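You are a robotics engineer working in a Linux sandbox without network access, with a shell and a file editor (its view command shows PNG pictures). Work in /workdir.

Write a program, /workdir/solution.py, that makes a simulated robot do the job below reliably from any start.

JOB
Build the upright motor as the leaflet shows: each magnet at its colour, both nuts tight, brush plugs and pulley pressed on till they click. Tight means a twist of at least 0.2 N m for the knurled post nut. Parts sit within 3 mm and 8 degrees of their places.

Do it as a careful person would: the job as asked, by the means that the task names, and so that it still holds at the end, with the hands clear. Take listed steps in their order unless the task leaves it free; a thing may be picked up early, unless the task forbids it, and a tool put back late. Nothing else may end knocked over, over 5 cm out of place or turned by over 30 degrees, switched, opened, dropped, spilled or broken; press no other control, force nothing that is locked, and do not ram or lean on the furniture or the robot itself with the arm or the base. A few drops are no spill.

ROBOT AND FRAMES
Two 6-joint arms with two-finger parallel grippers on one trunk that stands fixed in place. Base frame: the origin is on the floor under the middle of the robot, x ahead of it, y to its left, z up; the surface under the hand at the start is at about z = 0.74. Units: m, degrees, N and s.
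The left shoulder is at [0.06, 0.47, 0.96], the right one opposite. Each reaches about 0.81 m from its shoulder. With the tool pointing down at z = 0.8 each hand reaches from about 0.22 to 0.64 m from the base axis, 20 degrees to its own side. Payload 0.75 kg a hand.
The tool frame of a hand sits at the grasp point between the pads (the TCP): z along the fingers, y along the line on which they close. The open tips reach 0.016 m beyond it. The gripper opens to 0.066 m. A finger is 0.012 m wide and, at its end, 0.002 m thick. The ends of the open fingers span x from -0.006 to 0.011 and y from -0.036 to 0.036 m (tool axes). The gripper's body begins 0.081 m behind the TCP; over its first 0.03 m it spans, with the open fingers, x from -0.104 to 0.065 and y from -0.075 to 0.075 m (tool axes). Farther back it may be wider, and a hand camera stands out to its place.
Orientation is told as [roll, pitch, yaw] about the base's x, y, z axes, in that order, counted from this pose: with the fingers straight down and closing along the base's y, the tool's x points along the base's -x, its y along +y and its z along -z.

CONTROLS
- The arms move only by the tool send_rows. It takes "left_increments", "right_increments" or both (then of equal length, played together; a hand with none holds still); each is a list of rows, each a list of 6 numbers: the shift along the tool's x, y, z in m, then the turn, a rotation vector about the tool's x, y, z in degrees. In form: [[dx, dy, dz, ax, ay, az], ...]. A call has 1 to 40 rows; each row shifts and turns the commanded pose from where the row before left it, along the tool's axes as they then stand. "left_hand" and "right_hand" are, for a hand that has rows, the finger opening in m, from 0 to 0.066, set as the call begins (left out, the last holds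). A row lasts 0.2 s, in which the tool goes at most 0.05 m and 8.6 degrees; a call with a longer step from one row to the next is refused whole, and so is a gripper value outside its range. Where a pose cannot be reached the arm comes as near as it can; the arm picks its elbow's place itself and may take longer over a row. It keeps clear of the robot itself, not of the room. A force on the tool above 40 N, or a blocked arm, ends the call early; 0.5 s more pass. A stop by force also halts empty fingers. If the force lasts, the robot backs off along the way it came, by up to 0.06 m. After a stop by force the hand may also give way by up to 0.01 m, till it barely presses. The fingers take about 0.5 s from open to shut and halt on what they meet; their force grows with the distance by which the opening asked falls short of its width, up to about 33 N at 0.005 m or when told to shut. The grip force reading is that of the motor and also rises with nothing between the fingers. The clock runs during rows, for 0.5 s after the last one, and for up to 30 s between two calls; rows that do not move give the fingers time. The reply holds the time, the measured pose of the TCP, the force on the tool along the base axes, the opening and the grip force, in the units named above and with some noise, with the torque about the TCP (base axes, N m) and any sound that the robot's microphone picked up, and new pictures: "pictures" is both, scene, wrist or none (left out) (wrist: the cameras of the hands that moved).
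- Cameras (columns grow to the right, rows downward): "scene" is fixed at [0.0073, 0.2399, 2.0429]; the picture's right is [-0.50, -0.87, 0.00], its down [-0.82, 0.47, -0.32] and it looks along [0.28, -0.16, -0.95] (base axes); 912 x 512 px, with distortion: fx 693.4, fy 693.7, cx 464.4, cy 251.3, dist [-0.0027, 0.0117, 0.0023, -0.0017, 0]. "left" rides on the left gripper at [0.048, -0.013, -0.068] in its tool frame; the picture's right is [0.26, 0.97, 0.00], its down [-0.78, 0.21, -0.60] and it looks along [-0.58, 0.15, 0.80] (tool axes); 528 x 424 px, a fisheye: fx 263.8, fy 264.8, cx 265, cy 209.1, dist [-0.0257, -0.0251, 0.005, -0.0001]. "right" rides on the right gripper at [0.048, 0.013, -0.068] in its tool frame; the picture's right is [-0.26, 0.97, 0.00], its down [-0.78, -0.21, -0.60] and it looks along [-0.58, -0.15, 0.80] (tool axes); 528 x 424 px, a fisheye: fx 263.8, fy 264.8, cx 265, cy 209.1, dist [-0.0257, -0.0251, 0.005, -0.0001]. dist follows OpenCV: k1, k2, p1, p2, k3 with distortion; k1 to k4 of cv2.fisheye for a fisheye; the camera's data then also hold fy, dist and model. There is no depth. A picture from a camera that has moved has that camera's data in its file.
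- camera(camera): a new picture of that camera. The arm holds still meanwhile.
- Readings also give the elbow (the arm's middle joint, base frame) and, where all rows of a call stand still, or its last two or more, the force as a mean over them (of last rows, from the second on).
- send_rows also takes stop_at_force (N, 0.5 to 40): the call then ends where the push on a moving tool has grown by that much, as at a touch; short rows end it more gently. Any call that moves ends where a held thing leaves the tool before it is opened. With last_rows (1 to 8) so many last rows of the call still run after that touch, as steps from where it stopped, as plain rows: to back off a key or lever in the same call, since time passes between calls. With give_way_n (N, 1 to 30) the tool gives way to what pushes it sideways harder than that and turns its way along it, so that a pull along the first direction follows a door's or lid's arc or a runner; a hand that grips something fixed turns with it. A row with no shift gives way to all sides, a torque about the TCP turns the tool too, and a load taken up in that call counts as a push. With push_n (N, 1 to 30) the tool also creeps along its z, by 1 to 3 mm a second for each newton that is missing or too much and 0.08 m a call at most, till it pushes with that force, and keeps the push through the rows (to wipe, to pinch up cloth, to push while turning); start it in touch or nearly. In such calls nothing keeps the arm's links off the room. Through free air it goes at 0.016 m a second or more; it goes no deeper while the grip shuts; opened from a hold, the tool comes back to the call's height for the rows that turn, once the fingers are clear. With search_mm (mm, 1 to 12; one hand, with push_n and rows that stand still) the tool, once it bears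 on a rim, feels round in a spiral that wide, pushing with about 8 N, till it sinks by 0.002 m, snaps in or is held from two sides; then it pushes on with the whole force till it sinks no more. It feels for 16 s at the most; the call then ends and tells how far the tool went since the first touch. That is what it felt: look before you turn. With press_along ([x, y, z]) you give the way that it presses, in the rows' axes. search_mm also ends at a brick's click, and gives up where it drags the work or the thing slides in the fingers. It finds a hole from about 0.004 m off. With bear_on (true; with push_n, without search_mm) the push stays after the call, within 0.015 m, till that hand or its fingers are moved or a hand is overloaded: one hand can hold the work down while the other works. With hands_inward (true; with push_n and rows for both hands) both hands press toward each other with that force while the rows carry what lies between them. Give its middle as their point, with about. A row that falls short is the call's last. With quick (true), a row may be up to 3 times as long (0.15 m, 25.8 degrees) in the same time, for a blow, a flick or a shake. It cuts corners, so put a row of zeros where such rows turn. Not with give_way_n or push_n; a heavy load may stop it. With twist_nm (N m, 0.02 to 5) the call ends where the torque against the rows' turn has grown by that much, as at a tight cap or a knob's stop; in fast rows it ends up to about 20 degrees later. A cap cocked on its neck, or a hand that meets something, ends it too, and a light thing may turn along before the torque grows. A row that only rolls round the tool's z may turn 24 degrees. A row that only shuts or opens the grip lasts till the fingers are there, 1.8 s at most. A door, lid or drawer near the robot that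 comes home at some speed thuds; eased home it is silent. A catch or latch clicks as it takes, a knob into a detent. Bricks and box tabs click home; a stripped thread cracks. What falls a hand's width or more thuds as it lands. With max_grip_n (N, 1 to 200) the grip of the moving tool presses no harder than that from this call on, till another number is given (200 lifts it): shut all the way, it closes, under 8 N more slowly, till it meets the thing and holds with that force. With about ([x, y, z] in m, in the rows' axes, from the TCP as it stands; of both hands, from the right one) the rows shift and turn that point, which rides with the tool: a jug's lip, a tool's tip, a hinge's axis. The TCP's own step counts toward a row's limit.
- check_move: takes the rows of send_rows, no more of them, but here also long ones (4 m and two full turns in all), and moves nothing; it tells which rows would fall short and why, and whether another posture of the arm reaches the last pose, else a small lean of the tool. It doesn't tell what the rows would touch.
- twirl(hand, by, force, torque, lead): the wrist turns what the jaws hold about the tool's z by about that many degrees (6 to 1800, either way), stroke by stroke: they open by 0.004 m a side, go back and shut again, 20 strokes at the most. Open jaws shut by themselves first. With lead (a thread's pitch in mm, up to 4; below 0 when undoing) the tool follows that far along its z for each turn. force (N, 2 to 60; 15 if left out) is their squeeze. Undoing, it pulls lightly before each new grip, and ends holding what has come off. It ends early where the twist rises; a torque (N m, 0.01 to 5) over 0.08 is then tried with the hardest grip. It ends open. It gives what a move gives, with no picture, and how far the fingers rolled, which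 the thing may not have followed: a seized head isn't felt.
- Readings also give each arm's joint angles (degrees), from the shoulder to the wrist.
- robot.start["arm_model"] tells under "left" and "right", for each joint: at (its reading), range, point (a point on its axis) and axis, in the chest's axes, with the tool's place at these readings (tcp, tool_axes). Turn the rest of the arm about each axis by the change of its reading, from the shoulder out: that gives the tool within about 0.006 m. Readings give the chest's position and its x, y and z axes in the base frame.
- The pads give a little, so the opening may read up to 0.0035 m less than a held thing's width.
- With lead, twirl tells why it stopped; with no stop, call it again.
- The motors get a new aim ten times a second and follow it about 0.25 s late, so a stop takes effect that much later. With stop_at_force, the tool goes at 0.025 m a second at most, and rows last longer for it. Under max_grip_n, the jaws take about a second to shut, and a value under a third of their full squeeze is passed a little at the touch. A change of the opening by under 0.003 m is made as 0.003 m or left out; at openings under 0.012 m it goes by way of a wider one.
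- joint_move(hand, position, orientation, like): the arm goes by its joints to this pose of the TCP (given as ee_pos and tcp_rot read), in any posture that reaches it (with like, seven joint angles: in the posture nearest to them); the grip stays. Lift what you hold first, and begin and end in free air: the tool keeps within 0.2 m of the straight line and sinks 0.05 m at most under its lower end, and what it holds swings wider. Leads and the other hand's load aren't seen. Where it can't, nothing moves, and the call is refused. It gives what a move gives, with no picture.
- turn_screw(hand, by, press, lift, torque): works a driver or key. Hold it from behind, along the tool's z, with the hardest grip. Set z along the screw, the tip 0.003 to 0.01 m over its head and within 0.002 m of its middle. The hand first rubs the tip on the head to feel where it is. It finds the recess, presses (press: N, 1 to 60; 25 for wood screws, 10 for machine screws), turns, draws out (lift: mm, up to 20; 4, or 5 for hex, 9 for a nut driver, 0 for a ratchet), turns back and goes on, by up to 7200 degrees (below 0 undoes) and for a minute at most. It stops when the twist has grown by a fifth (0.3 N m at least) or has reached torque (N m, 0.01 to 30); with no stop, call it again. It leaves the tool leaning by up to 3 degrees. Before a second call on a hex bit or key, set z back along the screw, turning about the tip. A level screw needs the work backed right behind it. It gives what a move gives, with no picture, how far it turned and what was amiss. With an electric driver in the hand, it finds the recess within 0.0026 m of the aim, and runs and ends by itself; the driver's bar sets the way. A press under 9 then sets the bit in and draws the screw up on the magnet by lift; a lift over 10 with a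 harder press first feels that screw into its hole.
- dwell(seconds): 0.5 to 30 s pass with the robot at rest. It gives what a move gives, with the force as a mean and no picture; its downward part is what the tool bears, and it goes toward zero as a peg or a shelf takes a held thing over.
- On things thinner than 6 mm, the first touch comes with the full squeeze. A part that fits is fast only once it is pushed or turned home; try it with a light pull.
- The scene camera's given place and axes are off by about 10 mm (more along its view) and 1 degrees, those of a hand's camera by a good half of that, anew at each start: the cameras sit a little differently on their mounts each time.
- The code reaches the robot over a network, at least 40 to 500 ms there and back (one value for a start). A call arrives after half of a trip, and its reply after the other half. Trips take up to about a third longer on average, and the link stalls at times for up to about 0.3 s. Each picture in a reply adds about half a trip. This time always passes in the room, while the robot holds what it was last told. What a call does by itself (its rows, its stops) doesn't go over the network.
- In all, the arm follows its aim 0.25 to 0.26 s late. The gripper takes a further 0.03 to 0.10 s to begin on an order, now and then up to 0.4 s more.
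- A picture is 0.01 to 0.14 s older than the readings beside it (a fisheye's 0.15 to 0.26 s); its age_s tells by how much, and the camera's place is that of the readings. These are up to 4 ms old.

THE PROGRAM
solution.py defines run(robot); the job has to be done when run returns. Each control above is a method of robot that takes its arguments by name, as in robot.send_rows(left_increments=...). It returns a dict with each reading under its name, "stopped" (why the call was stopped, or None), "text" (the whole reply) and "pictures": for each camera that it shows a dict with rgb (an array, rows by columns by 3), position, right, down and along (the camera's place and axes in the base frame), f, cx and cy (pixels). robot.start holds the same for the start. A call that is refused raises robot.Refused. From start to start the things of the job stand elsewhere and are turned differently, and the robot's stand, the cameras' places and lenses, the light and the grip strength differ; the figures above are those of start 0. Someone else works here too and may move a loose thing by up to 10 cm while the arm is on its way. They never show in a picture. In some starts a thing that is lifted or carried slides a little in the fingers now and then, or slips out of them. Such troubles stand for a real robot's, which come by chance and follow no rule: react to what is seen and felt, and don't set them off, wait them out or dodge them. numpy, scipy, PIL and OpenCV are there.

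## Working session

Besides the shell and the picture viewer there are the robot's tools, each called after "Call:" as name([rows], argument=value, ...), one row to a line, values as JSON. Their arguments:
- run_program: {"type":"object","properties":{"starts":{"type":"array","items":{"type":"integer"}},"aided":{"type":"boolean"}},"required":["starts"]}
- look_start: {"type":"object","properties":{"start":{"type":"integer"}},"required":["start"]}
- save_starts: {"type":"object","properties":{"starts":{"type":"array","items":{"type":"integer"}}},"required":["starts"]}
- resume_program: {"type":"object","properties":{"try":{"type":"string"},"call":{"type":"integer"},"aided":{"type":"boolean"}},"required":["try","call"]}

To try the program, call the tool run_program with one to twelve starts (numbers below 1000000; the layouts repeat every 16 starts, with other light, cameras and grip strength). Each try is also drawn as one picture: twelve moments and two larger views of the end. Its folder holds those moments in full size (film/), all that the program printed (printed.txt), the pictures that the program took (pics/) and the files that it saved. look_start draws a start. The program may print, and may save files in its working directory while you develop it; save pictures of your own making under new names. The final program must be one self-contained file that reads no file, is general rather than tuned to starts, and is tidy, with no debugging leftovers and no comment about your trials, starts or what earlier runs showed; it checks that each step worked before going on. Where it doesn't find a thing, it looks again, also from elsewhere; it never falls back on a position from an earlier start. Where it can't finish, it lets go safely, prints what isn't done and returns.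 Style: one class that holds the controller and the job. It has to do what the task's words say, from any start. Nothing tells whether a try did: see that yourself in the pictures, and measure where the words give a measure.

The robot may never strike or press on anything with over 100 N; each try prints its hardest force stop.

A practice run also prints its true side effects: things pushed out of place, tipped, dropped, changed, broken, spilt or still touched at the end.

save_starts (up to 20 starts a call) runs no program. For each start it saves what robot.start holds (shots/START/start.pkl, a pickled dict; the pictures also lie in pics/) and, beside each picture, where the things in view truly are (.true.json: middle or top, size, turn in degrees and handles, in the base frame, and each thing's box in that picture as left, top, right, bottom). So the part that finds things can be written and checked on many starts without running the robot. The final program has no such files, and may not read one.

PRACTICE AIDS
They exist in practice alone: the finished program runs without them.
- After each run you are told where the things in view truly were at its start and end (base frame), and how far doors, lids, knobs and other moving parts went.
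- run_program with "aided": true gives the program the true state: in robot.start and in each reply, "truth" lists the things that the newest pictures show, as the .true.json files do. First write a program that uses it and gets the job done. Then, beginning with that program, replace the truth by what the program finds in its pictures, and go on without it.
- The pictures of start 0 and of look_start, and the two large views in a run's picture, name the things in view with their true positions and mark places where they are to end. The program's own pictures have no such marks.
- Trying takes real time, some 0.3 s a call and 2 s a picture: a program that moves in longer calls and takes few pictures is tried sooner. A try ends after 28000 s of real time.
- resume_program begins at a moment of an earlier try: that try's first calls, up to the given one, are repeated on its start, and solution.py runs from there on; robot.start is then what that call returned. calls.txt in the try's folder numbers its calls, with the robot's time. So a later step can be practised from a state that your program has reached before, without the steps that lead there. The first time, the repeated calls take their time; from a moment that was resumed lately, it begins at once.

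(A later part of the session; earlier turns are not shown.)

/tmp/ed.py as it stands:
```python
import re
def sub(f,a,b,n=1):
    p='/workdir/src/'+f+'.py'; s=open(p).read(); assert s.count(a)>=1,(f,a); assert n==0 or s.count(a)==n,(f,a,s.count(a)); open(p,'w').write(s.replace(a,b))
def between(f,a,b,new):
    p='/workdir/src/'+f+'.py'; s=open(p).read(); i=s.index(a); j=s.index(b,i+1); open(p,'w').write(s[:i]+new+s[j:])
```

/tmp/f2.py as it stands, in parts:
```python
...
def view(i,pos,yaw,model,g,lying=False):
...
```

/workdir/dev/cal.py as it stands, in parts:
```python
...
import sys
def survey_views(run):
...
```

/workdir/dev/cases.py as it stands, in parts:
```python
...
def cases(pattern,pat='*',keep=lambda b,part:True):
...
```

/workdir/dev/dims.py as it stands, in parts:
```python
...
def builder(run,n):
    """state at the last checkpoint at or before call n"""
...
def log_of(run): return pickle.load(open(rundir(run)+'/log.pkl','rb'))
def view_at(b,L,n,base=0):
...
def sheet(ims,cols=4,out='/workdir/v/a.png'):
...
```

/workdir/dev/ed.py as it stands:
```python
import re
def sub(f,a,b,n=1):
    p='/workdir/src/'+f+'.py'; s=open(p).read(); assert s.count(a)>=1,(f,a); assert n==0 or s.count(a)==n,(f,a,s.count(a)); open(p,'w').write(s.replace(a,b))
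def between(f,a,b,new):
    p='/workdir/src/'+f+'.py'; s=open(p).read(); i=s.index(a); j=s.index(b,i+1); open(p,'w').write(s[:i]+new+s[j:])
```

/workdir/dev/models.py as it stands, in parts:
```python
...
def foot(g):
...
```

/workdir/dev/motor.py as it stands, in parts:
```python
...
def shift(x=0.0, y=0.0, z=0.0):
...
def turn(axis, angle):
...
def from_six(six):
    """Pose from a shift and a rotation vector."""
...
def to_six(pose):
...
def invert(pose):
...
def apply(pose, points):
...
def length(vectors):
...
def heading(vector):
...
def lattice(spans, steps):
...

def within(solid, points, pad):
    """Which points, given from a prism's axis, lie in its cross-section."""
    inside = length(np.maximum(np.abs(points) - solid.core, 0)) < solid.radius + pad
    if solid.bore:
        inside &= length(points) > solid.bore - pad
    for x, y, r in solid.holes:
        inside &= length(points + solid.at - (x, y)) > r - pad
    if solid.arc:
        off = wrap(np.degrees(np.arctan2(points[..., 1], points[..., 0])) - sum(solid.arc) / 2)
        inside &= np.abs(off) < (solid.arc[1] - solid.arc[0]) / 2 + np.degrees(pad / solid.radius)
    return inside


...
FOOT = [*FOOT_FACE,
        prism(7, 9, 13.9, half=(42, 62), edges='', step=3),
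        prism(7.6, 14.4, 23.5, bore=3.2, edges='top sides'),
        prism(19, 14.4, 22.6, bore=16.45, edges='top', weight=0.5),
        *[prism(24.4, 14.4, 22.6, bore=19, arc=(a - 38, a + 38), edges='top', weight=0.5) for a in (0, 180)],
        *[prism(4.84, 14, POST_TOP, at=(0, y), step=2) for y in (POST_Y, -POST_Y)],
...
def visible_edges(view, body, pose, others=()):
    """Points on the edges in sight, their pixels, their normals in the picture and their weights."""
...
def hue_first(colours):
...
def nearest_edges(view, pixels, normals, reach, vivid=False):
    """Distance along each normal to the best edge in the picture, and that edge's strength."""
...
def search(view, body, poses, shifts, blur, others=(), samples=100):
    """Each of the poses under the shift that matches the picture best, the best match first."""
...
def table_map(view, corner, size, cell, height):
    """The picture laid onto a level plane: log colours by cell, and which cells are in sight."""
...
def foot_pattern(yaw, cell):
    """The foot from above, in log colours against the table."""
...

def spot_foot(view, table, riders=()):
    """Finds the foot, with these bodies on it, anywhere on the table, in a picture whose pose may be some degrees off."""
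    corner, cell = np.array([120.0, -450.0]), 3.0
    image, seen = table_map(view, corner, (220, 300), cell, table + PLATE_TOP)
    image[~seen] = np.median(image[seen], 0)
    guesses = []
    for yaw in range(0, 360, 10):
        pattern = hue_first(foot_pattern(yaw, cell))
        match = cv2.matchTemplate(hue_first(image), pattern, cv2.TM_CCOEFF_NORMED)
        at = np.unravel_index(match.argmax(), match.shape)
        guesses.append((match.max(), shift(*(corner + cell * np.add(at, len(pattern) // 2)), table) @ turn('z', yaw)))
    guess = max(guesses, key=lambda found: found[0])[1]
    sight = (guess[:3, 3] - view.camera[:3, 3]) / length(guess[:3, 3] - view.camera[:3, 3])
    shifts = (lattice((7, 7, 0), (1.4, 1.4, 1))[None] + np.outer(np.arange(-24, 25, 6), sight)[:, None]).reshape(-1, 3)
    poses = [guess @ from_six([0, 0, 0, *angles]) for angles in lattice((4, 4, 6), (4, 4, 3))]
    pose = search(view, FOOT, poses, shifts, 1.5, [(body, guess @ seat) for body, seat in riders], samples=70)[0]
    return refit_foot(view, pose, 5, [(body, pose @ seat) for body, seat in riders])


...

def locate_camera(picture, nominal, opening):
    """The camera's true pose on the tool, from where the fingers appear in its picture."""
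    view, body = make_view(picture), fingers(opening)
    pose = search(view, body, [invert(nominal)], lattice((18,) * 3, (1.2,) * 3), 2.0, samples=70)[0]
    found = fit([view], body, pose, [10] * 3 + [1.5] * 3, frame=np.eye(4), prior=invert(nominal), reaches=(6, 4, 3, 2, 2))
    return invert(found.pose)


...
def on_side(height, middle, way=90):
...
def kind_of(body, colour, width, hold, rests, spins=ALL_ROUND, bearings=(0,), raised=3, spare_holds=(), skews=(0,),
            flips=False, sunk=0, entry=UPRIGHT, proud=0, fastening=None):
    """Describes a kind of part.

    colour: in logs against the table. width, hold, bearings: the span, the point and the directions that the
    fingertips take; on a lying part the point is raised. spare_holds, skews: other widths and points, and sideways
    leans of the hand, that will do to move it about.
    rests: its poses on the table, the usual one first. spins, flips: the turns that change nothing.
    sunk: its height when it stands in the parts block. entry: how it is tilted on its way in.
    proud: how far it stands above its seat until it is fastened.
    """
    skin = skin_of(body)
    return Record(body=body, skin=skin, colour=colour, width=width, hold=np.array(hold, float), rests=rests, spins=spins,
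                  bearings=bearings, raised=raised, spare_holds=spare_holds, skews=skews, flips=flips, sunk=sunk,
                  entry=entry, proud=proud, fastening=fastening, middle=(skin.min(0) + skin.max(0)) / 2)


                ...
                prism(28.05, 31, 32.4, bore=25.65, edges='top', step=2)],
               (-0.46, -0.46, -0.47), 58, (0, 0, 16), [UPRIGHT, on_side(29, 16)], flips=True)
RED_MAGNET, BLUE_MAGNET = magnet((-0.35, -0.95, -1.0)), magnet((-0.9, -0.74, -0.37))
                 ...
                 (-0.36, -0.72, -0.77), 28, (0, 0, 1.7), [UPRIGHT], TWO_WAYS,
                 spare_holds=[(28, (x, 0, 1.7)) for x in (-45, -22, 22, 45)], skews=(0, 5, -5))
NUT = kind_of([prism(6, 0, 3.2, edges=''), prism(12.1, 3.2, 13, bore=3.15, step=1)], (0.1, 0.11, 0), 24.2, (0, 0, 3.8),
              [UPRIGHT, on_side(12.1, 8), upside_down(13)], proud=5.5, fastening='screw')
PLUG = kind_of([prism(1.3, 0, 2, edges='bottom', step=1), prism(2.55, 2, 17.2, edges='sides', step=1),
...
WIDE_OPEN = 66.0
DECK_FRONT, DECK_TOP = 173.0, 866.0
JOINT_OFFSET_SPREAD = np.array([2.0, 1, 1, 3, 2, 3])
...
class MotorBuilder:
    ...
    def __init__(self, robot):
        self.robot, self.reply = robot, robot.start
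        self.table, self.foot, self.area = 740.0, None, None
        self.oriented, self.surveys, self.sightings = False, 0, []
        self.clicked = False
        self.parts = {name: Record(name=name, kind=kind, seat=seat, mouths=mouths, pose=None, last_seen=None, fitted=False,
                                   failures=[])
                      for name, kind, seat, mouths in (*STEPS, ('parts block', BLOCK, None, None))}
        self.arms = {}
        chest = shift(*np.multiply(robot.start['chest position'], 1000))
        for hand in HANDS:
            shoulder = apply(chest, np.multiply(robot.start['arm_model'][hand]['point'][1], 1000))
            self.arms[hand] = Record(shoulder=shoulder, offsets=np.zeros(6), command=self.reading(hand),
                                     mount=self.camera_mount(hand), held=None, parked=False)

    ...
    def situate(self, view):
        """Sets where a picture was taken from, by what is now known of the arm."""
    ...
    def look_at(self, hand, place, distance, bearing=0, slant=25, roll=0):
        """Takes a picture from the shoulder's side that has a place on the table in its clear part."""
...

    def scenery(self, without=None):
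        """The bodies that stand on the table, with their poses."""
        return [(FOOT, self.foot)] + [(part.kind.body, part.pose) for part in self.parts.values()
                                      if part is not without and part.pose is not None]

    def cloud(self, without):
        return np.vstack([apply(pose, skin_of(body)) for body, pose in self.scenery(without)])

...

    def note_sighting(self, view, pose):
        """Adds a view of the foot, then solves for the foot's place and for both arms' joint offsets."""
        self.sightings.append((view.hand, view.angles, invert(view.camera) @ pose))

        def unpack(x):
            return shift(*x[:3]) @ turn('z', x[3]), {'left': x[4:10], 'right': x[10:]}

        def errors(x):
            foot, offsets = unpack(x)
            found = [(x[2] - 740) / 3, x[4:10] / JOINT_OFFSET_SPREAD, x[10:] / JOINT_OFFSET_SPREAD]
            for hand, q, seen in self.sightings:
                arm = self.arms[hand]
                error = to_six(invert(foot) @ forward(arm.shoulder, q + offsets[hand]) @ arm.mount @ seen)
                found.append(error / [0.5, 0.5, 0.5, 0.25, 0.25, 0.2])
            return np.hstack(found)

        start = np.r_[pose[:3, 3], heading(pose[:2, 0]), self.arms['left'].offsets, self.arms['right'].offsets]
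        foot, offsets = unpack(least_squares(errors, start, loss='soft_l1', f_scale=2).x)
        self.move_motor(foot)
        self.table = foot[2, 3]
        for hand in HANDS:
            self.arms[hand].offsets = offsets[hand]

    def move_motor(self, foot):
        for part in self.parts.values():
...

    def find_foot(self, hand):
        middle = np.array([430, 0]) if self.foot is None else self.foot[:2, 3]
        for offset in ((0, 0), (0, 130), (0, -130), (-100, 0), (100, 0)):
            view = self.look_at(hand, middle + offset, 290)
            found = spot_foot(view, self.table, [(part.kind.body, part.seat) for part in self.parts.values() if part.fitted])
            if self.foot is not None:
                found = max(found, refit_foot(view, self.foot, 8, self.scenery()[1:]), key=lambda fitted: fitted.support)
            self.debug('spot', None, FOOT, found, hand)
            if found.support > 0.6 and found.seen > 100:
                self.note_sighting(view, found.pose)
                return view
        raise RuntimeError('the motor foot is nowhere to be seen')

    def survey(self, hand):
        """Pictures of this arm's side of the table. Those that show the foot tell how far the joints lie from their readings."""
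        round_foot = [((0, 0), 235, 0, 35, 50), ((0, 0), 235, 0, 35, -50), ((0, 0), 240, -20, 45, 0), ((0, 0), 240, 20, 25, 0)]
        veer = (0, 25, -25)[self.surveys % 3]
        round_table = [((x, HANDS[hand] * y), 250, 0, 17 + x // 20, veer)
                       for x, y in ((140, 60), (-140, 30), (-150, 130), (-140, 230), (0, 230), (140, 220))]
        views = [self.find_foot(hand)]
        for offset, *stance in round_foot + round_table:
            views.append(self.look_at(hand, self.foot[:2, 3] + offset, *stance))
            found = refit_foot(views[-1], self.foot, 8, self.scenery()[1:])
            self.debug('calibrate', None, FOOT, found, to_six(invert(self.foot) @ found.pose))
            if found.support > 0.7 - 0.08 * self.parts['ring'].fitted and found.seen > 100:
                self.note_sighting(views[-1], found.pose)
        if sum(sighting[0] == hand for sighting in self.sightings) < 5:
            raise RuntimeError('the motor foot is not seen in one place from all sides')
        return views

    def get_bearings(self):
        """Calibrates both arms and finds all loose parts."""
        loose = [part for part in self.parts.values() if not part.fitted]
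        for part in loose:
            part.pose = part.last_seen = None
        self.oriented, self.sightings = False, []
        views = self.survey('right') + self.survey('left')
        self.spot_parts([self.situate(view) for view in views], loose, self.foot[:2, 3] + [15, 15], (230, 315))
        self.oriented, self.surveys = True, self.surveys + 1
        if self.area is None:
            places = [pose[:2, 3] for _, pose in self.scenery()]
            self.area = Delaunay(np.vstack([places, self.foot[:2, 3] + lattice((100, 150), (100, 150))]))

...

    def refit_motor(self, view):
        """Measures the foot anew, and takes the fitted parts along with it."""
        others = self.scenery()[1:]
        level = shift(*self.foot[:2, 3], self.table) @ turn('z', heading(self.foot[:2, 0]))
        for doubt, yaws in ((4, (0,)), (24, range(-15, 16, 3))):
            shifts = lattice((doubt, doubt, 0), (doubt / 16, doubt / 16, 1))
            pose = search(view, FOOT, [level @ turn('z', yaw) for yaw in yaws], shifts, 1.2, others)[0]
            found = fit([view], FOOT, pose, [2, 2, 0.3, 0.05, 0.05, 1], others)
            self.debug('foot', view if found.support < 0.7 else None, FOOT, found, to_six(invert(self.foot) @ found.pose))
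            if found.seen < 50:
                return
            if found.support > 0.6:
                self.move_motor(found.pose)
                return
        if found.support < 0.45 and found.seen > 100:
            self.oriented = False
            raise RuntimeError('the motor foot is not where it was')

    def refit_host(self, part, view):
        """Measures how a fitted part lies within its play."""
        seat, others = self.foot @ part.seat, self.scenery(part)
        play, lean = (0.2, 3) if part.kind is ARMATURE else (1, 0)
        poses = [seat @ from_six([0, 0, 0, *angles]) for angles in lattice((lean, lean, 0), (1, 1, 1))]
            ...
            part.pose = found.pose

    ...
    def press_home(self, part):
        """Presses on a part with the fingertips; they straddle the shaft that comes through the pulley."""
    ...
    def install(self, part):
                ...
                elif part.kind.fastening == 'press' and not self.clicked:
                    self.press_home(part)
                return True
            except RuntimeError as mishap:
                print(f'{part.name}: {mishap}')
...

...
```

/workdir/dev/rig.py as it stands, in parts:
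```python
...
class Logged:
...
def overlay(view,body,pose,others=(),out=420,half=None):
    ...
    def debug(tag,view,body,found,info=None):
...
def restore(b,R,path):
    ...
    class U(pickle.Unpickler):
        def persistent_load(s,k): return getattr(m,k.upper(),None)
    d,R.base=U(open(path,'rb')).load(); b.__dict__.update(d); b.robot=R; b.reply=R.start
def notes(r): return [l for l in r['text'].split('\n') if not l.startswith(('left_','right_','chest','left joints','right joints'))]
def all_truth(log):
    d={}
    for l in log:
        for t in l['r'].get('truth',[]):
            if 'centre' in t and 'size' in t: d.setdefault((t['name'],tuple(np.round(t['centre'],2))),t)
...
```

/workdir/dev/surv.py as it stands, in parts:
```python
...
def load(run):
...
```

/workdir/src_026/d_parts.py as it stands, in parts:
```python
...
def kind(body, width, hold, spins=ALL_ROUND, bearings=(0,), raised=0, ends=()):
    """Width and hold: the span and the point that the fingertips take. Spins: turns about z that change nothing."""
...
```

```bash
cd /workdir && cat > /tmp/e1.py <<'E'
from ed import *
sub('b_shapes','''def within(solid, points, pad):''','''def placed(solid, pose):
    """A whole prism at a pose that is turned about z by right angles only."""
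    def flat(x, y):
        return apply(pose, [x, y, 0])[:2]

    yaw, lines = heading(pose[:2, 0]), solid.lines
    return Record(**vars(solid) | dict(
        at=flat(*solid.at), core=np.abs(pose[:2, :2] @ solid.core), low=solid.low + pose[2, 3], high=solid.high + pose[2, 3],
        holes=[(*flat(x, y), r) for x, y, r in solid.holes], corners=[(flat(*at), a + yaw, b + yaw) for at, a, b in solid.corners],
        skin=apply(pose, solid.skin), lines=np.c_[apply(pose, lines[:, :3]), lines[:, 3:6] @ pose[:3, :3].T, lines[:, 6]]))


def within(solid, points, pad):''')
between('c_vision','def spot_foot(','def locate_camera','''def spot_motor(view, body, table, riders):
    """Finds the motor anywhere on the table, in a picture whose pose may be some degrees off. Riders hide bits of it."""
    corner, cell = np.array([120.0, -450.0]), 3.0
    image, seen = table_map(view, corner, (220, 300), cell, table + PLATE_TOP)
    image[~seen] = np.median(image[seen], 0)
    guesses, results = [], []
    for yaw in range(0, 360, 10):
        pattern = hue_first(foot_pattern(yaw, cell))
        match = cv2.matchTemplate(hue_first(image), pattern, cv2.TM_CCOEFF_NORMED)
        at = np.unravel_index(match.argmax(), match.shape)
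        guesses.append((match.max(), shift(*(corner + cell * np.add(at, len(pattern) // 2)), table) @ turn('z', yaw)))
    for _, guess in sorted(guesses, key=lambda found: -found[0])[:4]:
        sight = (guess[:3, 3] - view.camera[:3, 3]) / length(guess[:3, 3] - view.camera[:3, 3])
        shifts = (lattice((7, 7, 0), (1.4, 1.4, 1))[None] + np.outer(np.arange(-24, 25, 6), sight)[:, None]).reshape(-1, 3)
        poses = [guess @ from_six([0, 0, 0, *angles]) for angles in lattice((4, 4, 6), (4, 4, 3))]
        pose = search(view, body, poses, shifts, 1.5, [(rider, guess @ seat) for rider, seat in riders], samples=70)[0]
        results.append(fit_motor(view, body, pose, 5, [(rider, pose @ seat) for rider, seat in riders]))
        if results[-1].support > 0.75:
            break
    return max(results, key=lambda found: found.support)


def fit_motor(view, body, pose, doubt, others):
    """Fits the motor from a pose that is off by about so many mm."""
    pose = search(view, body, [pose], lattice((doubt,) * 3, (doubt / 5,) * 3), 1.2, others)[0]
    return fit([view], body, pose, [doubt] * 3 + [doubt / 2] * 3, others, reaches=(4, 3, 3, 2, 2))


''')
sub('d_parts','flips=False, sunk=0, entry=UPRIGHT, proud=0, fastening=None):','flips=False, sunk=0, entry=UPRIGHT, proud=0, fastening=None, firm=False):')
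sub('d_parts','''    proud: how far it stands above its seat until it is fastened.
''','''    proud: how far it stands above its seat until it is fastened. firm: whether it has hardly any play there.
''')
sub('d_parts','entry=entry, proud=proud, fastening=fastening, middle','entry=entry, proud=proud, fastening=fastening, firm=firm, middle')
sub('d_parts','[UPRIGHT, on_side(29, 16)], flips=True)','[UPRIGHT, on_side(29, 16)], flips=True, firm=True)')
sub('d_parts','skews=(0, 5, -5))','skews=(0, 5, -5), firm=True)')
sub('d_parts',"proud=5.5, fastening='screw')","proud=5.5, fastening='screw', firm=True)")
sub('e_control','self.oriented, self.surveys, self.sightings = False, 0, []','self.oriented, self.surveys, self.sightings = False, 0, {}')
sub('e_control','''fitted=False,
                                   failures=[])''','''fitted=False,
                                   done=False, failures=[])''')
between('e_control','    def scenery(','    def cloud(','''    def scenery(self, *without):
        """The bodies that stand on the table, with their poses."""
        return [(FOOT, self.foot)] + [(part.kind.body, part.pose) for part in self.parts.values()
                                      if part.pose is not None and not any(part is other for other in without)]

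    def motor(self):
        """The foot with the parts that sit firmly on it as one body, and the rest of the scenery."""
        firm = [part for part in self.parts.values() if part.done and part.kind.firm]
        return FOOT + [placed(solid, part.seat) for part in firm for solid in part.kind.body], self.scenery(*firm)[1:]

''')
between('f_seeing','    def note_sighting(','        def unpack','''    def note_sighting(self, view, found):
        """Adds a fit of the motor if it is sound, then solves for the foot's place and for both arms' joint offsets."""
        self.sightings.pop((view.hand, *view.angles), None)
        if found.support < 0.7 - 0.08 * self.parts['ring'].fitted or found.seen < 100:
            return False
        self.sightings[(view.hand, *view.angles)] = invert(view.camera) @ found.pose

''')
sub('f_seeing','''            found = [(x[2] - 740) / 3, x[4:10] / JOINT_OFFSET_SPREAD, x[10:] / JOINT_OFFSET_SPREAD]
            for hand, q, seen in self.sightings:
''','''            terms = [(x[2] - TABLE_HEIGHT) / 1.5, x[4:10] / JOINT_OFFSET_SPREAD, x[10:] / JOINT_OFFSET_SPREAD]
            for (hand, *q), seen in self.sightings.items():
''')
sub('f_seeing','''                found.append(error / [0.5, 0.5, 0.5, 0.25, 0.25, 0.2])
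            return np.hstack(found)

        start = np.r_[pose[:3, 3], heading(pose[:2, 0]), self.arms['left'].offsets, self.arms['right'].offsets]''','''                terms.append(error / [0.5, 0.5, 0.5, 0.25, 0.25, 0.2])
            return np.hstack(terms)

        start = np.r_[found.pose[:3, 3], heading(found.pose[:2, 0]), self.arms['left'].offsets, self.arms['right'].offsets]''')
sub('f_seeing','''            self.arms[hand].offsets = offsets[hand]
''','''            self.arms[hand].offsets = offsets[hand]
        return True
''')
sub('e_control','self.table, self.foot, self.area = 740.0, None, None','self.table, self.foot, self.area = TABLE_HEIGHT, None, None')
sub('e_control','DECK_FRONT, DECK_TOP = 173.0, 866.0','TABLE_HEIGHT, DECK_FRONT, DECK_TOP = 740.0, 173.0, 866.0')
between('f_seeing','    def find_foot(','    def get_bearings(','''    def find_foot(self, hand):
        middle = np.array([430, 0]) if self.foot is None else self.foot[:2, 3]
        riders = [(part.kind.body, part.seat) for part in self.parts.values() if part.fitted and not (part.done and part.kind.firm)]
        for offset in ((0, 0), (0, 130), (0, -130), (-100, 0), (100, 0)):
            view, (body, others) = self.look_at(hand, middle + offset, 290), self.motor()
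            found = spot_motor(view, body, self.table, riders)
            if self.foot is not None:
                found = max(found, fit_motor(view, body, self.foot, 8, others), key=lambda fitted: fitted.support)
            self.debug('spot', None, FOOT, found, hand)
            if self.note_sighting(view, found):
                return view
        raise RuntimeError('the motor foot is nowhere to be seen')

    def sight_motor(self, view, doubt):
        body, others = self.motor()
        found = fit_motor(self.situate(view), body, self.foot, doubt, others)
        self.debug('calibrate', None, FOOT, found, to_six(invert(self.foot) @ found.pose))
        return self.note_sighting(view, found)

    def survey(self, hand):
        """Pictures of this arm's side of the table. Those that show the foot tell how far the joints lie from their readings."""
        round_foot = [((0, 0), 235, 0, 35, 50), ((0, 0), 235, 0, 35, -50), ((0, 0), 240, -20, 45, 0), ((0, 0), 240, 20, 25, 0)]
        veer = (0, 25, -25)[self.surveys % 3]
        round_table = [((x, HANDS[hand] * y), 250, 0, 17 + x // 20, veer)
                       for x, y in ((140, 60), (-140, 30), (-150, 130), (-140, 230), (0, 230), (140, 220))]
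        views = [self.find_foot(hand)]
        for offset, *stance in round_foot + round_table:
            views.append(self.look_at(hand, self.foot[:2, 3] + offset, *stance))
            if not self.sight_motor(views[-1], 8) and len(views) < 6:
                self.sight_motor(views[-1], 18)
        if sum(self.sight_motor(view, 6) for view in views) < 5:
            raise RuntimeError('the motor foot is not seen in one place from all sides')
        return views

''')
sub('f_seeing','self.oriented, self.sightings = False, []','self.oriented, self.sightings = False, {}')
between('f_seeing','    def refit_motor(','    def refit_host(','''    def refit_motor(self, view):
        """Measures the foot anew, and takes the fitted parts along with it."""
        body, others = self.motor()
        level = shift(*self.foot[:2, 3], self.table) @ turn('z', heading(self.foot[:2, 0]))
        for doubt, yaws in ((4, (0,)), (12, range(-4, 5, 2)), (24, range(-15, 16, 3))):
            shifts = lattice((doubt, doubt, 0), (doubt / 16, doubt / 16, 1))
            pose = search(view, body, [level @ turn('z', yaw) for yaw in yaws], shifts, 1.2, others)[0]
            found = fit([view], body, pose, [2, 2, 0.3, 0.05, 0.05, 1], others)
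            self.debug('foot', view if found.support < 0.7 else None, body, found, to_six(invert(self.foot) @ found.pose))
            if found.seen < 50:
                return
            if found.support > 0.6:
                self.move_motor(found.pose)
                return
        if found.support < 0.45 and found.seen > 100:
            self.oriented = False
            raise RuntimeError('the motor foot is not where it was')

''')
sub('g_handling','''                    self.press_home(part)
                return True''','''                    self.press_home(part)
                part.done = True
                return True''')
E
./py /tmp/e1.py && ./build && cat > /tmp/p.py <<'E'
import re
p='/workdir/dev/rig.py'; s=open(p).read()
s=s.replace("d,R.base=U(open(path,'rb')).load(); b.__dict__.update(d); b.robot=R; b.reply=R.start","""d,R.base=U(open(path,'rb')).load(); b.__dict__.update(d); b.robot=R; b.reply=R.start
    if isinstance(b.sightings,list): b.sightings={(h,*q):s for h,q,s in b.sightings}
    names=[s[0] for s in m.STEPS]; last=max([i for i,n in enumerate(names) if b.parts[n].fitted or any(a.held is b.parts[n] for a in b.arms.values())],default=-1)
    for i,n in enumerate(names+['parts block']):
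        if not hasattr(b.parts[n],'done'): b.parts[n].done=i<last
        if not hasattr(b.parts[n],'failures'): b.parts[n].failures=[]""")
open(p,'w').write(s)
E
python3 /tmp/p.py; cat > dev/feet2.py <<'E'
"""feet2.py RUN: foot alone against the assembly"""
from cases import *
np.set_printoptions(precision=1); last=None
for c in cases('refit_motor_*',sys.argv[1],keep=lambda b,p:b.parts['bridge'].done):
    b=c.b; out=[]; b.debug=lambda tag,view,body,found,info=None: out.append(found)
    key=(c.run,c.hand,tuple((c.view.angles/12).round()))
    if key==last: continue
    last=key; before=b.foot.copy(); line=f"{c.run} {c.n} {c.hand[0]} {(b.arms[c.hand].held or Record(name='-')).name[-6:]:6}"
    done={n:p.done for n,p in b.parts.items()}
    for mode in (0,1):
        for n,p in b.parts.items(): p.done=done[n] and mode
        b.move_motor(before)
        try: b.refit_motor(c.view)
        except RuntimeError as e: line+=' ERR'
        line+=' | %.2f n%3.0f %s'%(out[-1].support,out[-1].seen,to_six(invert(before)@b.foot)[[0,1,5]])
    print(line)
E
./py dev/feet2.py 031_start2,031_start1
```

```text
031_start2 226 l ft nut | 0.89 n184 [ 0.  -0.1 -0. ] | 0.69 n354 [-0.  -0.2 -0.3]
031_start2 238 l -      | 0.87 n184 [-0.   0.1  0.1] | 0.69 n368 [-0.   0.  -0.2]
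031_start2 245 l -      | 0.97 n110 [-0.6  0.  -0.1] | 0.68 n339 [-0.5  0.2 -1.1]
031_start2 298 l -      | 0.87 n174 [0.3 0.3 0.1] | 0.73 n333 [ 0.2  0.3 -0.2]
031_start2 313 l ht nut | 0.81 n119 [ 0.2 -0.  -0.4] | 0.73 n422 [ 0.2 -0.  -0.3]
031_start2 326 l -      | 0.83 n158 [-0.1  0.6 -0.1] | 0.71 n614 [0.  0.3 0. ]
031_start2 336 l -      | 0.79 n125 [-0.5 -0.3  0. ] | 0.74 n423 [-0.3  0.  -0. ]
031_start2 391 l -      | 0.79 n166 [ 0.6  0.  -0.2] | 0.73 n475 [ 0.5 -0.1  0.1]
031_start2 424 l t plug | 0.93 n 46 [0. 0. 0.] | 0.82 n392 [ 0.3 -0.4  0. ]
031_start2 431 l t plug | 0.93 n 43 [0. 0. 0.] | 0.82 n420 [ 0.4 -0.2  0.1]
031_start2 459 r t plug | 0.35 n 37 [0. 0. 0.] | 0.72 n342 [-4.8  2.   1.3]
031_start2 467 r t plug | 0.68 n 38 [0. 0. 0.] | 0.69 n339 [-4.7  2.3  1.3]
031_start2 472 r t plug | 0.40 n 30 [0. 0. 0.] | 0.55 n355 [0. 0. 0.]
031_start2 475 r t plug | 0.32 n 34 [0. 0. 0.] | 0.52 n357 [0. 0. 0.]
031_start2 490 r t plug | 0.52 n 32 [0. 0. 0.] | 0.55 n337 [0. 0. 0.]
031_start2 497 r t plug | 0.45 n 33 [0. 0. 0.] | 0.54 n340 [0. 0. 0.]
031_start2 500 r t plug | 0.48 n 31 [0. 0. 0.] | 0.55 n350 [0. 0. 0.]
031_start2 541 r t plug | 0.44 n 40 [0. 0. 0.] | 0.72 n348 [-4.6  2.   1.3]
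031_start2 544 r t plug | 0.40 n 43 [0. 0. 0.] | 0.71 n344 [-4.8  2.1  1.2]
031_start2 557 r t plug | 0.44 n 32 [0. 0. 0.] | 0.69 n331 [-4.8  3.1  1.4]
031_start2 559 r t plug | 0.46 n 27 [0. 0. 0.] | 0.55 n353 [0. 0. 0.]
031_start2 568 r t plug | 0.39 n 32 [0. 0. 0.] | 0.55 n347 [0. 0. 0.]
031_start2 593 r t plug | 0.47 n 28 [0. 0. 0.] | 0.50 n348 [0. 0. 0.]
031_start2 625 r t plug | 0.57 n 40 [0. 0. 0.] | 0.59 n463 [0. 0. 0.]
031_start2 628 r t plug | 0.60 n 81 [0. 0. 0.] | 0.48 n446 [0. 0. 0.]
031_start2 634 r t plug | 0.81 n 46 [0. 0. 0.] | 0.58 n374 [0. 0. 0.]
031_start2 659 r t plug | 0.83 n 28 [0. 0. 0.] | 0.58 n376 [0. 0. 0.]
031_start2 665 r t plug | 0.70 n 47 [0. 0. 0.] ERR | 0.43 n414 [0. 0. 0.]
031_start2 739 l t plug | 0.64 n 31 [0. 0. 0.] | 0.86 n335 [ 7.8 -8.  -2.5]
031_start2 756 l t plug | 0.37 n 30 [0. 0. 0.] | 0.83 n342 [ 7.9 -8.6 -2.5]
031_start2 769 l t plug | 0.44 n 34 [0. 0. 0.] | 0.82 n315 [ 8.5 -8.9 -2.4]
031_start2 781 l t plug | 0.52 n 36 [0. 0. 0.] | 0.80 n299 [ 8.2 -9.  -2.3]
031_start2 808 l t plug | 0.38 n 16 [0. 0. 0.] | 0.79 n302 [ 8.4 -8.8 -2.2]
031_start2 814 l t plug | 0.33 n 16 [0. 0. 0.] | 0.76 n307 [ 8.8 -9.  -2.2]
031_start2 827 l t plug | 0.33 n 18 [0. 0. 0.] | 0.77 n305 [ 8.8 -9.7 -1.9]
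031_start2 833 l t plug | 0.16 n 12 [0. 0. 0.] | 0.77 n299 [ 9.  -9.8 -2. ]
031_start2 849 l t plug | 0.54 n  8 [0. 0. 0.] | 0.79 n294 [ 9.7 -9.7 -2.1]
031_start1 224 r ft nut | 0.97 n 70 [-0.5  2.1  0.1] | 0.79 n184 [-0.6  1.3 -0.3]
031_start1 233 r -      | 0.82 n133 [-0.1 -0.1 -0. ] | 0.75 n364 [-0.1 -0.5 -0.4]
031_start1 238 l -      | 0.87 n190 [-0.2 -1.3  0.1] | 0.72 n437 [-0.2 -1.4 -0.1]
031_start1 244 l -      | 0.92 n123 [-0.4 -0.1 -0.1] | 0.71 n331 [-0.2  0.  -0.8]
031_start1 301 l -      | 0.87 n206 [ 0.7 -0.3  0.2] | 0.71 n452 [ 0.7 -0.3  0.1]
031_start1 320 r ht nut | 0.82 n224 [-0.2  1.5 -0.1] | 0.73 n509 [-0.3  1.5 -0.3]
031_start1 324 r ht nut | 0.86 n219 [-0.3 -0.4 -0. ] | 0.74 n500 [-0.4 -0.4 -0.1]
031_start1 331 r -      | 0.82 n202 [ 0.1 -0.1  0. ] | 0.77 n406 [-0.   0.2  0.1]
031_start1 334 r -      | 0.86 n200 [0.3 0.9 0.1] | 0.79 n422 [0.2 1.  0. ]
031_start1 348 r -      | 0.80 n 90 [-0.3  0.2  0. ] | 0.78 n497 [-0.6  0.2 -0.4]
031_start1 407 r -      | 0.85 n212 [ 0.6 -0.3  0.7] | 0.72 n493 [ 0.5 -0.3  0.6]
031_start1 423 r t plug | 0.87 n 28 [0. 0. 0.] | 0.79 n351 [ 0.2 -0.2 -0.2]
031_start1 455 r t plug | 0.80 n 72 [0.2 0.3 0. ] | 0.76 n461 [ 0.3 -0.5 -0.1]
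031_start1 468 r t plug | 0.76 n 59 [ 0.3  0.3 -0. ] | 0.74 n432 [ 0.4 -1.  -0.5]
031_start1 514 r t plug | 0.81 n 71 [-0.   0.4 -0.2] | 0.77 n447 [ 0.1 -0.7 -0.6]
031_start1 526 r t plug | 0.85 n 56 [ 0.   0.1 -0.1] | 0.78 n432 [ 0.1 -0.9 -0.5]
031_start1 549 r t plug | 0.84 n 34 [0. 0. 0.] | 0.73 n384 [ 0.4 -1.2 -0.5]
031_start1 571 r t plug | 0.74 n 59 [0.1 0.1 0.1] | 0.77 n415 [ 0.2 -1.  -0.5]
031_start1 587 r t plug | 0.87 n 37 [0. 0. 0.] | 0.75 n382 [ 0.4 -1.  -0.6]
031_start1 602 r t plug | 0.79 n 28 [0. 0. 0.] | 0.76 n376 [ 0.7 -1.4 -0.7]
031_start1 613 r t plug | 0.72 n 22 [0. 0. 0.] | 0.77 n363 [ 0.7 -1.5 -0.8]
031_start1 626 r -      | 0.81 n 69 [-0.1 -1.1 -0.6] | 0.72 n555 [ 0.4 -1.5 -0.8]
031_start1 629 r -      | 0.89 n101 [ 0.4 -0.8  0.1] | 0.74 n653 [ 0.2 -0.8  0.3]
031_start1 640 r -      | 0.86 n159 [-0.1  0.   0.4] | 0.72 n633 [-0.5  0.1  0.2]
031_start1 657 r pulley | 0.83 n112 [-0.1  0.4 -0.4] | 0.73 n597 [-0.2  0.5 -0.2]
031_start1 677 l -      | 0.83 n103 [-0.1 -0.1  0.2] | 0.75 n620 [-0.1 -0.2 -0.1]
031_start12 381 r ft nut | 0.76 n179 [ 0.7 -0.2  0.2] | 0.65 n554 [ 0.9 -0.4  0.3]
031_start12 396 l -      | 0.87 n175 [-0.3 -0.3  0. ] | 0.72 n368 [-0.4 -0.5 -0.2]
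031_start12 410 l -      | 0.87 n121 [-1.   0.3 -0.2] | 0.78 n330 [-0.9  0.3 -0.2]
031_start12 478 l -      | 0.89 n194 [ 0.4 -0.   0.2] | 0.77 n397 [ 0.3 -0.1  0. ]
031_start12 493 r ht nut | 0.88 n198 [-0.1  0.1 -0.2] | 0.79 n512 [-0.1  0.1 -0.1]
031_start12 505 r -      | 0.89 n177 [0.2 0.  0. ] | 0.80 n372 [0.1 0.  0.3]
031_start12 510 r -      | 0.87 n 83 [-0.4  0.8  0.1] | 0.80 n487 [-0.5  0.6  0.2]
031_start12 565 r -      | 0.90 n174 [-0.6 -1.  -0.7] | 0.83 n347 [-0.7 -1.  -0.4]
031_start12 598 r t plug | 0.87 n 30 [0. 0. 0.] | 0.85 n371 [ 0.7 -0.2 -0.3]
031_start12 602 r t plug | 0.47 n 31 [0. 0. 0.] | 0.83 n379 [ 0.7 -0.1 -0.3]
031_start12 614 r t plug | 0.81 n 33 [0. 0. 0.] | 0.83 n378 [ 1.1 -0.3 -0.3]
031_start12 673 l t plug | 0.90 n 31 [0. 0. 0.] | 0.86 n358 [-0.2 -0.6  0.3]
031_start12 698 r pulley | 0.87 n182 [ 0.4 -0.5 -0.2] | 0.75 n652 [ 0.3 -0.  -0.1]
031_start12 701 r pulley | 0.86 n193 [-0.2  0.1  0. ] | 0.75 n673 [-0.3  0.7  0.2]
031_start12 705 r pulley | 0.86 n193 [-0.  -0.3 -0. ] | 0.77 n640 [-0.1  0.3  0. ]
```

```bash
cd /workdir && cat > dev/asm.py <<'E'
from cases import *
want={tuple(a.split(':')) for a in sys.argv[1:]}; ims=[]
for c in cases('refit_motor_*',','.join({w[0] for w in want})):
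    if (c.run,str(c.n)) not in want: continue
    b=c.b; v=c.view; b.refit_motor(v); body,others=b.motor()
    P,uv,nn,w=visible_edges(v,body,b.foot,others); d,s=nearest_edges(v,uv,nn,2)
    ok=(s>4)&(abs(d)<1.0); cc=(uv.min(0)+uv.max(0))/2; half=(uv.max(0)-uv.min(0)).max()/2+8; out=760; k=out/2/half
    im=cv2.warpAffine(v.lens['rgb'][:,:,::-1],np.array([[-k,0,out/2+k*cc[0]],[0,-k,out/2+k*cc[1]]]),(out,out),flags=cv2.INTER_CUBIC); im=(255*(im/255.)**.7).astype(np.uint8)
    for u,o in zip(uv,ok): cv2.circle(im,tuple(int(x) for x in (out/2-(u-cc)*k)*4),5,(0,255,0) if o else (0,0,255),-1,cv2.LINE_8,2)
    ims.append(im)
sheet(ims,2)
E
./py dev/asm.py 031_start2:238 031_start1:640
```

```text
(no output)
```

View /workdir/v/a.png

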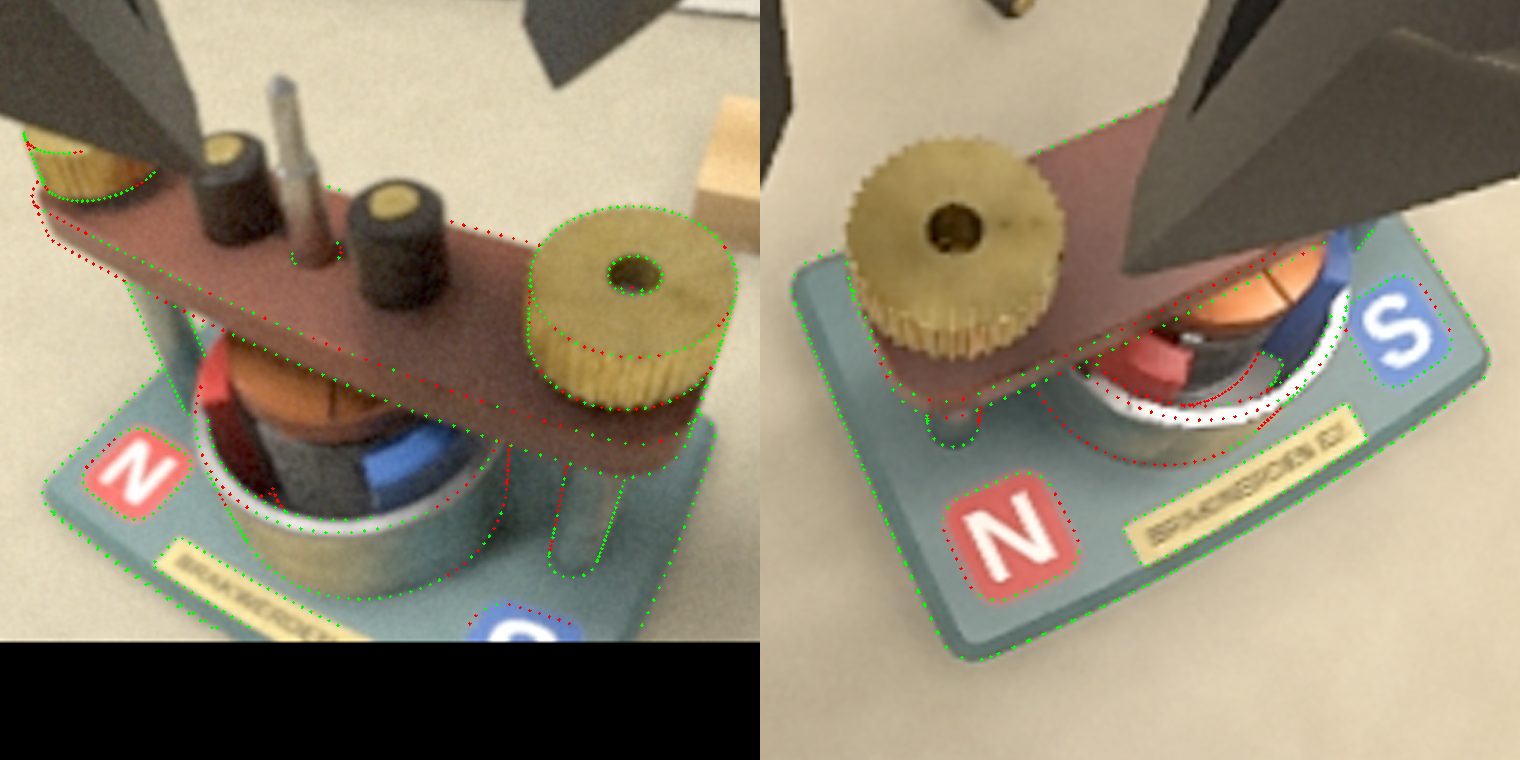

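```bash
cd /workdir && cat > /tmp/e2.py <<'E'
from ed import *
sub('d_parts','fastening=None, firm=False):','fastening=None):')
sub('d_parts',' firm: whether it has hardly any play there.','')
sub('d_parts','fastening=fastening, firm=firm, middle','fastening=fastening, middle')
sub('d_parts',', firm=True)',')',3)
between('e_control','    def motor(','    def cloud(','''    def motor(self):
        """The foot as one body with the bridge and the nuts once they are tight, and the rest of the scenery."""
        firm = [self.parts[name] for name in ('bridge', 'left nut', 'right nut') if self.parts['right nut'].done]
        return FOOT + [placed(solid, part.seat) for part in firm for solid in part.kind.body], self.scenery(*firm)[1:]

''')
sub('f_seeing','''        riders = [(part.kind.body, part.seat) for part in self.parts.values() if part.fitted and not (part.done and part.kind.firm)]
''','''        body, others = self.motor()
        riders = [(rider, invert(self.foot) @ pose) for rider, pose in others if length(pose[:2, 3] - middle) < 50]
''')
sub('f_seeing','''            view, (body, others) = self.look_at(hand, middle + offset, 290), self.motor()
''','''            view = self.look_at(hand, middle + offset, 290)
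''')
sub('f_seeing','''            found = spot_motor(view, body, self.table, riders)
            if self.foot is not None:
                found = max(found, fit_motor(view, body, self.foot, 8, others), key=lambda fitted: fitted.support)
''','''            found = spot_motor(view, body, self.table, riders)
            if self.foot is not None:
                found = max(found, fit_motor(view, body, self.foot, 8, others), key=lambda fitted: fitted.support)
''')
sub('e_control','''        """The bodies that stand on the table, with their poses."""
''','''        """The bodies that stand on the table, with their poses; the foot comes first."""
''')
E
./py /tmp/e2.py && ./build; W=120 dev/g 031_start0 375 470 'spot |MISHAP|foot' | head -40; cat > dev/respot.py <<'E'
from dims import *
import time
run=sys.argv[1]; L=log_of(run); ims=[]
for n in map(int,sys.argv[2:]):
    b=builder(run,n); v=view_at(b,L,n); body,others=b.motor(); t=time.time()
    riders=[(r,invert(b.foot)@p) for r,p in others if length(p[:2,3]-b.foot[:2,3])<50]
    f=spot_motor(v,body,b.table,riders); print(n,len(riders),round(f.support,2),round(f.seen),f.pose[:3,3],heading(f.pose[:2,0]),[(t['centre'],t['yaw']) for t in L[n]['r'].get('truth',[]) if 'foot' in t['name']],round(time.time()-t,1))
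    ims.append(overlay(v,body,f.pose,out=380))
sheet(ims)
E
```

```text
375 foot sup 0.78 n 128 [-1.13 0.08 0. -0. 0. -0.69]
385 foot sup 0.23 n 142 [0.72 -4.05 -0.18 0. -0. 0.54]
385 foot sup 0.21 n 368 [-15.02 -22.49 -0.17 -0. -0. 15.2]
385 MISHAP the motor foot is not where it was
390 spot sup 0.90 n 139 right
413 spot sup 0.85 n 84 left
415 spot sup 0.40 n 52 left
417 spot sup 0.22 n 57 left
419 spot sup 0.38 n 61 left
421 spot sup 0.16 n 75 left
421 MISHAP the motor foot is nowhere to be seen
424 spot sup 0.91 n 143 right
447 spot sup 0.75 n 78 left
449 spot sup 0.43 n 47 left
451 spot sup 0.26 n 130 left
453 spot sup 0.40 n 55 left
455 spot sup 0.22 n 121 left
455 MISHAP the motor foot is nowhere to be seen
458 spot sup 0.92 n 144 right
```

```bash
cd /workdir && cat > /tmp/e3.py <<'E'
from ed import *
sub('f_seeing','or found.seen < 100:\n            return False','or found.seen < 60:\n            return False')
sub('f_seeing',"= invert(view.camera) @ found.pose\n","= invert(view.camera) @ found.pose, min(found.seen / 250, 1)\n")
sub('f_seeing','for (hand, *q), seen in self.sightings.items():','for (hand, *q), (seen, weight) in self.sightings.items():')
sub('f_seeing','terms.append(error / [','terms.append(weight * error / [')
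E
./py /tmp/e3.py; sed -i 's/b.sightings={(h,\*q):s for h,q,s in b.sightings}/b.sightings={(h,*q):(s,1) for h,q,s in b.sightings}/' dev/rig.py; ./build; ./py dev/respot.py 031_start0 390 413 415 417 419 447 449; cat > dev/cal2.py <<'E'
"""cal2.py RUN...: the survey replayed with the present code"""
from cal import *
import time
for run in sys.argv[1:]:
    b,L,idx,T=survey_views(run); old={h:a.offsets for h,a in b.arms.items()}; t=time.time()
    for p in b.parts.values(): p.pose=None
    for a in b.arms.values(): a.offsets=np.zeros(6)
    b.foot=None; b.table=740.; b.sightings={}; out=[]
    b.debug=lambda tag,view,body,found,info=None: out.append((found.support,found.seen,info))
    it=iter(idx); b.look_at=lambda *a,**k: view_at(b,L,next(it))
    for h in ('right','left'):
        out.clear(); b.survey(h); R=np.array([o[2] for o in out[-11:] if o[0]>.7 and o[1]>100])
        print(run,h,'first %.2f'%out[0][0],len(out),len(R),'rms',np.sqrt((R**2).mean(0)),b.arms[h].offsets,'old',old[h])
    print('   ',b.table,round(time.time()-t))
E
./py dev/cal2.py 031_start2 031_start0 031_start1 031_start13 031_start8 031_start12 030_start5 030_start10
```

```text
390 8 0.92 135 [371.8   10.55 740.85] 121.63275445291339 [([0.377, 0.009, 0.786], 32.0)] 0.9
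413 8 0.77 83 [371.11  10.53 740.31] 121.87270916323136 [([0.377, 0.009, 0.786], 32.0)] 0.9
415 8 0.19 99 [ 549.21 -214.53  735.51] -74.47041160487763 [([0.377, 0.009, 0.786], 32.0)] 2.6
417 8 0.09 39 [ 572.64 -109.28  730.58] 89.84920894848754 [([0.377, 0.009, 0.786], 32.0)] 2.2
419 8 0.77 64 [376.35   3.99 729.3 ] 122.13794797512858 [([0.377, 0.009, 0.786], 32.0)] 0.8
447 8 0.77 77 [385.26   3.38 739.71] 120.83408490144956 [([0.377, 0.009, 0.786], 32.0)] 0.9
449 8 0.16 94 [ 553.56 -257.97  727.5 ] -84.13324160041822 [([0.377, 0.009, 0.786], 32.0)] 2.7
031_start2 right first 0.81 22 9 rms [0.56 0.78 0.77 0.25 0.33 0.12] [-0.    0.74 -0.62 -1.91 -0.66 -2.55] old [ 0.78  1.22 -2.08 -2.01  0.94 -2.28]
031_start2 left first 0.85 22 8 rms [0.25 0.2  0.16 0.16 0.15 0.12] [-1.35  0.29 -0.22  3.96 -0.8   6.31] old [-1.34  0.33 -0.34  3.94 -0.74  6.26]
    739.7092592560284 10
031_start0 right first 0.82 22 10 rms [0.54 0.51 0.28 0.23 0.2  0.1 ] [ 0.   -0.1  -0.34  3.54  1.89 -2.55] old [-1.25 -0.21 -0.13  3.54  1.91 -2.76]
031_start0 left first 0.84 22 9 rms [0.46 0.28 0.46 0.24 0.25 0.1 ] [ 1.12 -0.61  0.46 -2.67  1.78  0.69] old [ 1.12 -0.72  0.6  -2.65  1.65  0.68]
    740.1974693415331 9
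031_start1 right first 0.80 22 9 rms [0.62 0.45 0.4  0.28 0.28 0.12] [ 0.   -0.16  0.13 -0.3   2.8  -1.  ] old [-0.89 -0.16  0.26 -0.33  2.75 -1.08]
031_start1 left first 0.84 22 9 rms [0.22 0.67 0.84 0.16 0.28 0.12] [-1.1   0.14 -0.35 -0.24 -1.34  0.54] old [-1.07  0.16 -0.28 -0.29 -1.39  0.56]
    740.0587871641649 9
031_start13 right first 0.75 23 10 rms [0.46 0.6  0.75 0.28 0.23 0.22] [-0.    0.2  -0.65  1.46 -0.81 -4.1 ] old [-0.04  0.57 -1.04  1.46 -0.7  -4.09]
031_start13 left first 0.83 22 8 rms [0.2  0.5  0.39 0.3  0.26 0.09] [-1.82  0.51 -0.25  6.56  0.07 -1.26] old [-1.81  0.56 -0.2   6.58 -0.01 -1.31]
    738.7121990886772 11
031_start8 right first 0.84 22 9 rms [0.37 0.27 0.57 0.24 0.19 0.14] [ 0.   -0.1  -0.29  0.73 -2.09  1.84] old [ 0.3   0.03 -0.25  0.71 -2.21  1.85]
031_start8 left first 0.83 22 9 rms [0.32 0.22 0.47 0.27 0.37 0.1 ] [ 0.76 -0.12  0.27 -0.37 -0.    0.71] old [ 0.74 -0.11  0.38 -0.32 -0.17  0.69]
    739.9279574162024 9
031_start12 right first 0.86 22 9 rms [0.7  0.45 0.37 0.26 0.3  0.24] [ 0.    0.2  -0.67  0.53 -2.01  0.78] old [ 0.18  0.33 -0.56  0.52 -2.15  0.75]
031_start12 left first 0.83 22 9 rms [0.41 0.39 0.46 0.29 0.26 0.14] [ 0.52 -0.34  0.37 -0.53 -1.54 -1.57] old [ 0.52 -0.32  0.44 -0.53 -1.61 -1.58]
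    739.3463364586149 8
030_start5 right first 0.76 22 9 rms [0.31 0.69 0.61 0.22 0.12 0.11] [ 0.    0.06 -0.45  0.33 -2.35  2.25] old [ 0.57  0.1  -0.34  0.32 -2.48  2.21]
030_start5 left first 0.87 22 8 rms [0.28 0.25 0.24 0.16 0.09 0.07] [ 0.2  -0.17  0.5   1.76 -0.33  1.12] old [ 0.19 -0.19  0.48  1.77 -0.28  1.09]
    739.8930310424206 9
030_start10 right first 0.85 22 9 rms [0.32 0.31 0.28 0.14 0.16 0.06] [ 0.   -0.02  0.12  2.48  0.01 -2.35] old [-1.12 -0.24  0.51  2.5  -0.22 -2.42]
030_start10 left first 0.86 22 9 rms [0.2  0.43 0.61 0.14 0.22 0.15] [ 0.52 -0.19  0.53 -1.74 -1.26  1.52] old [ 0.5  -0.27  0.58 -1.73 -1.26  1.53]
    738.8196659728105 9
```

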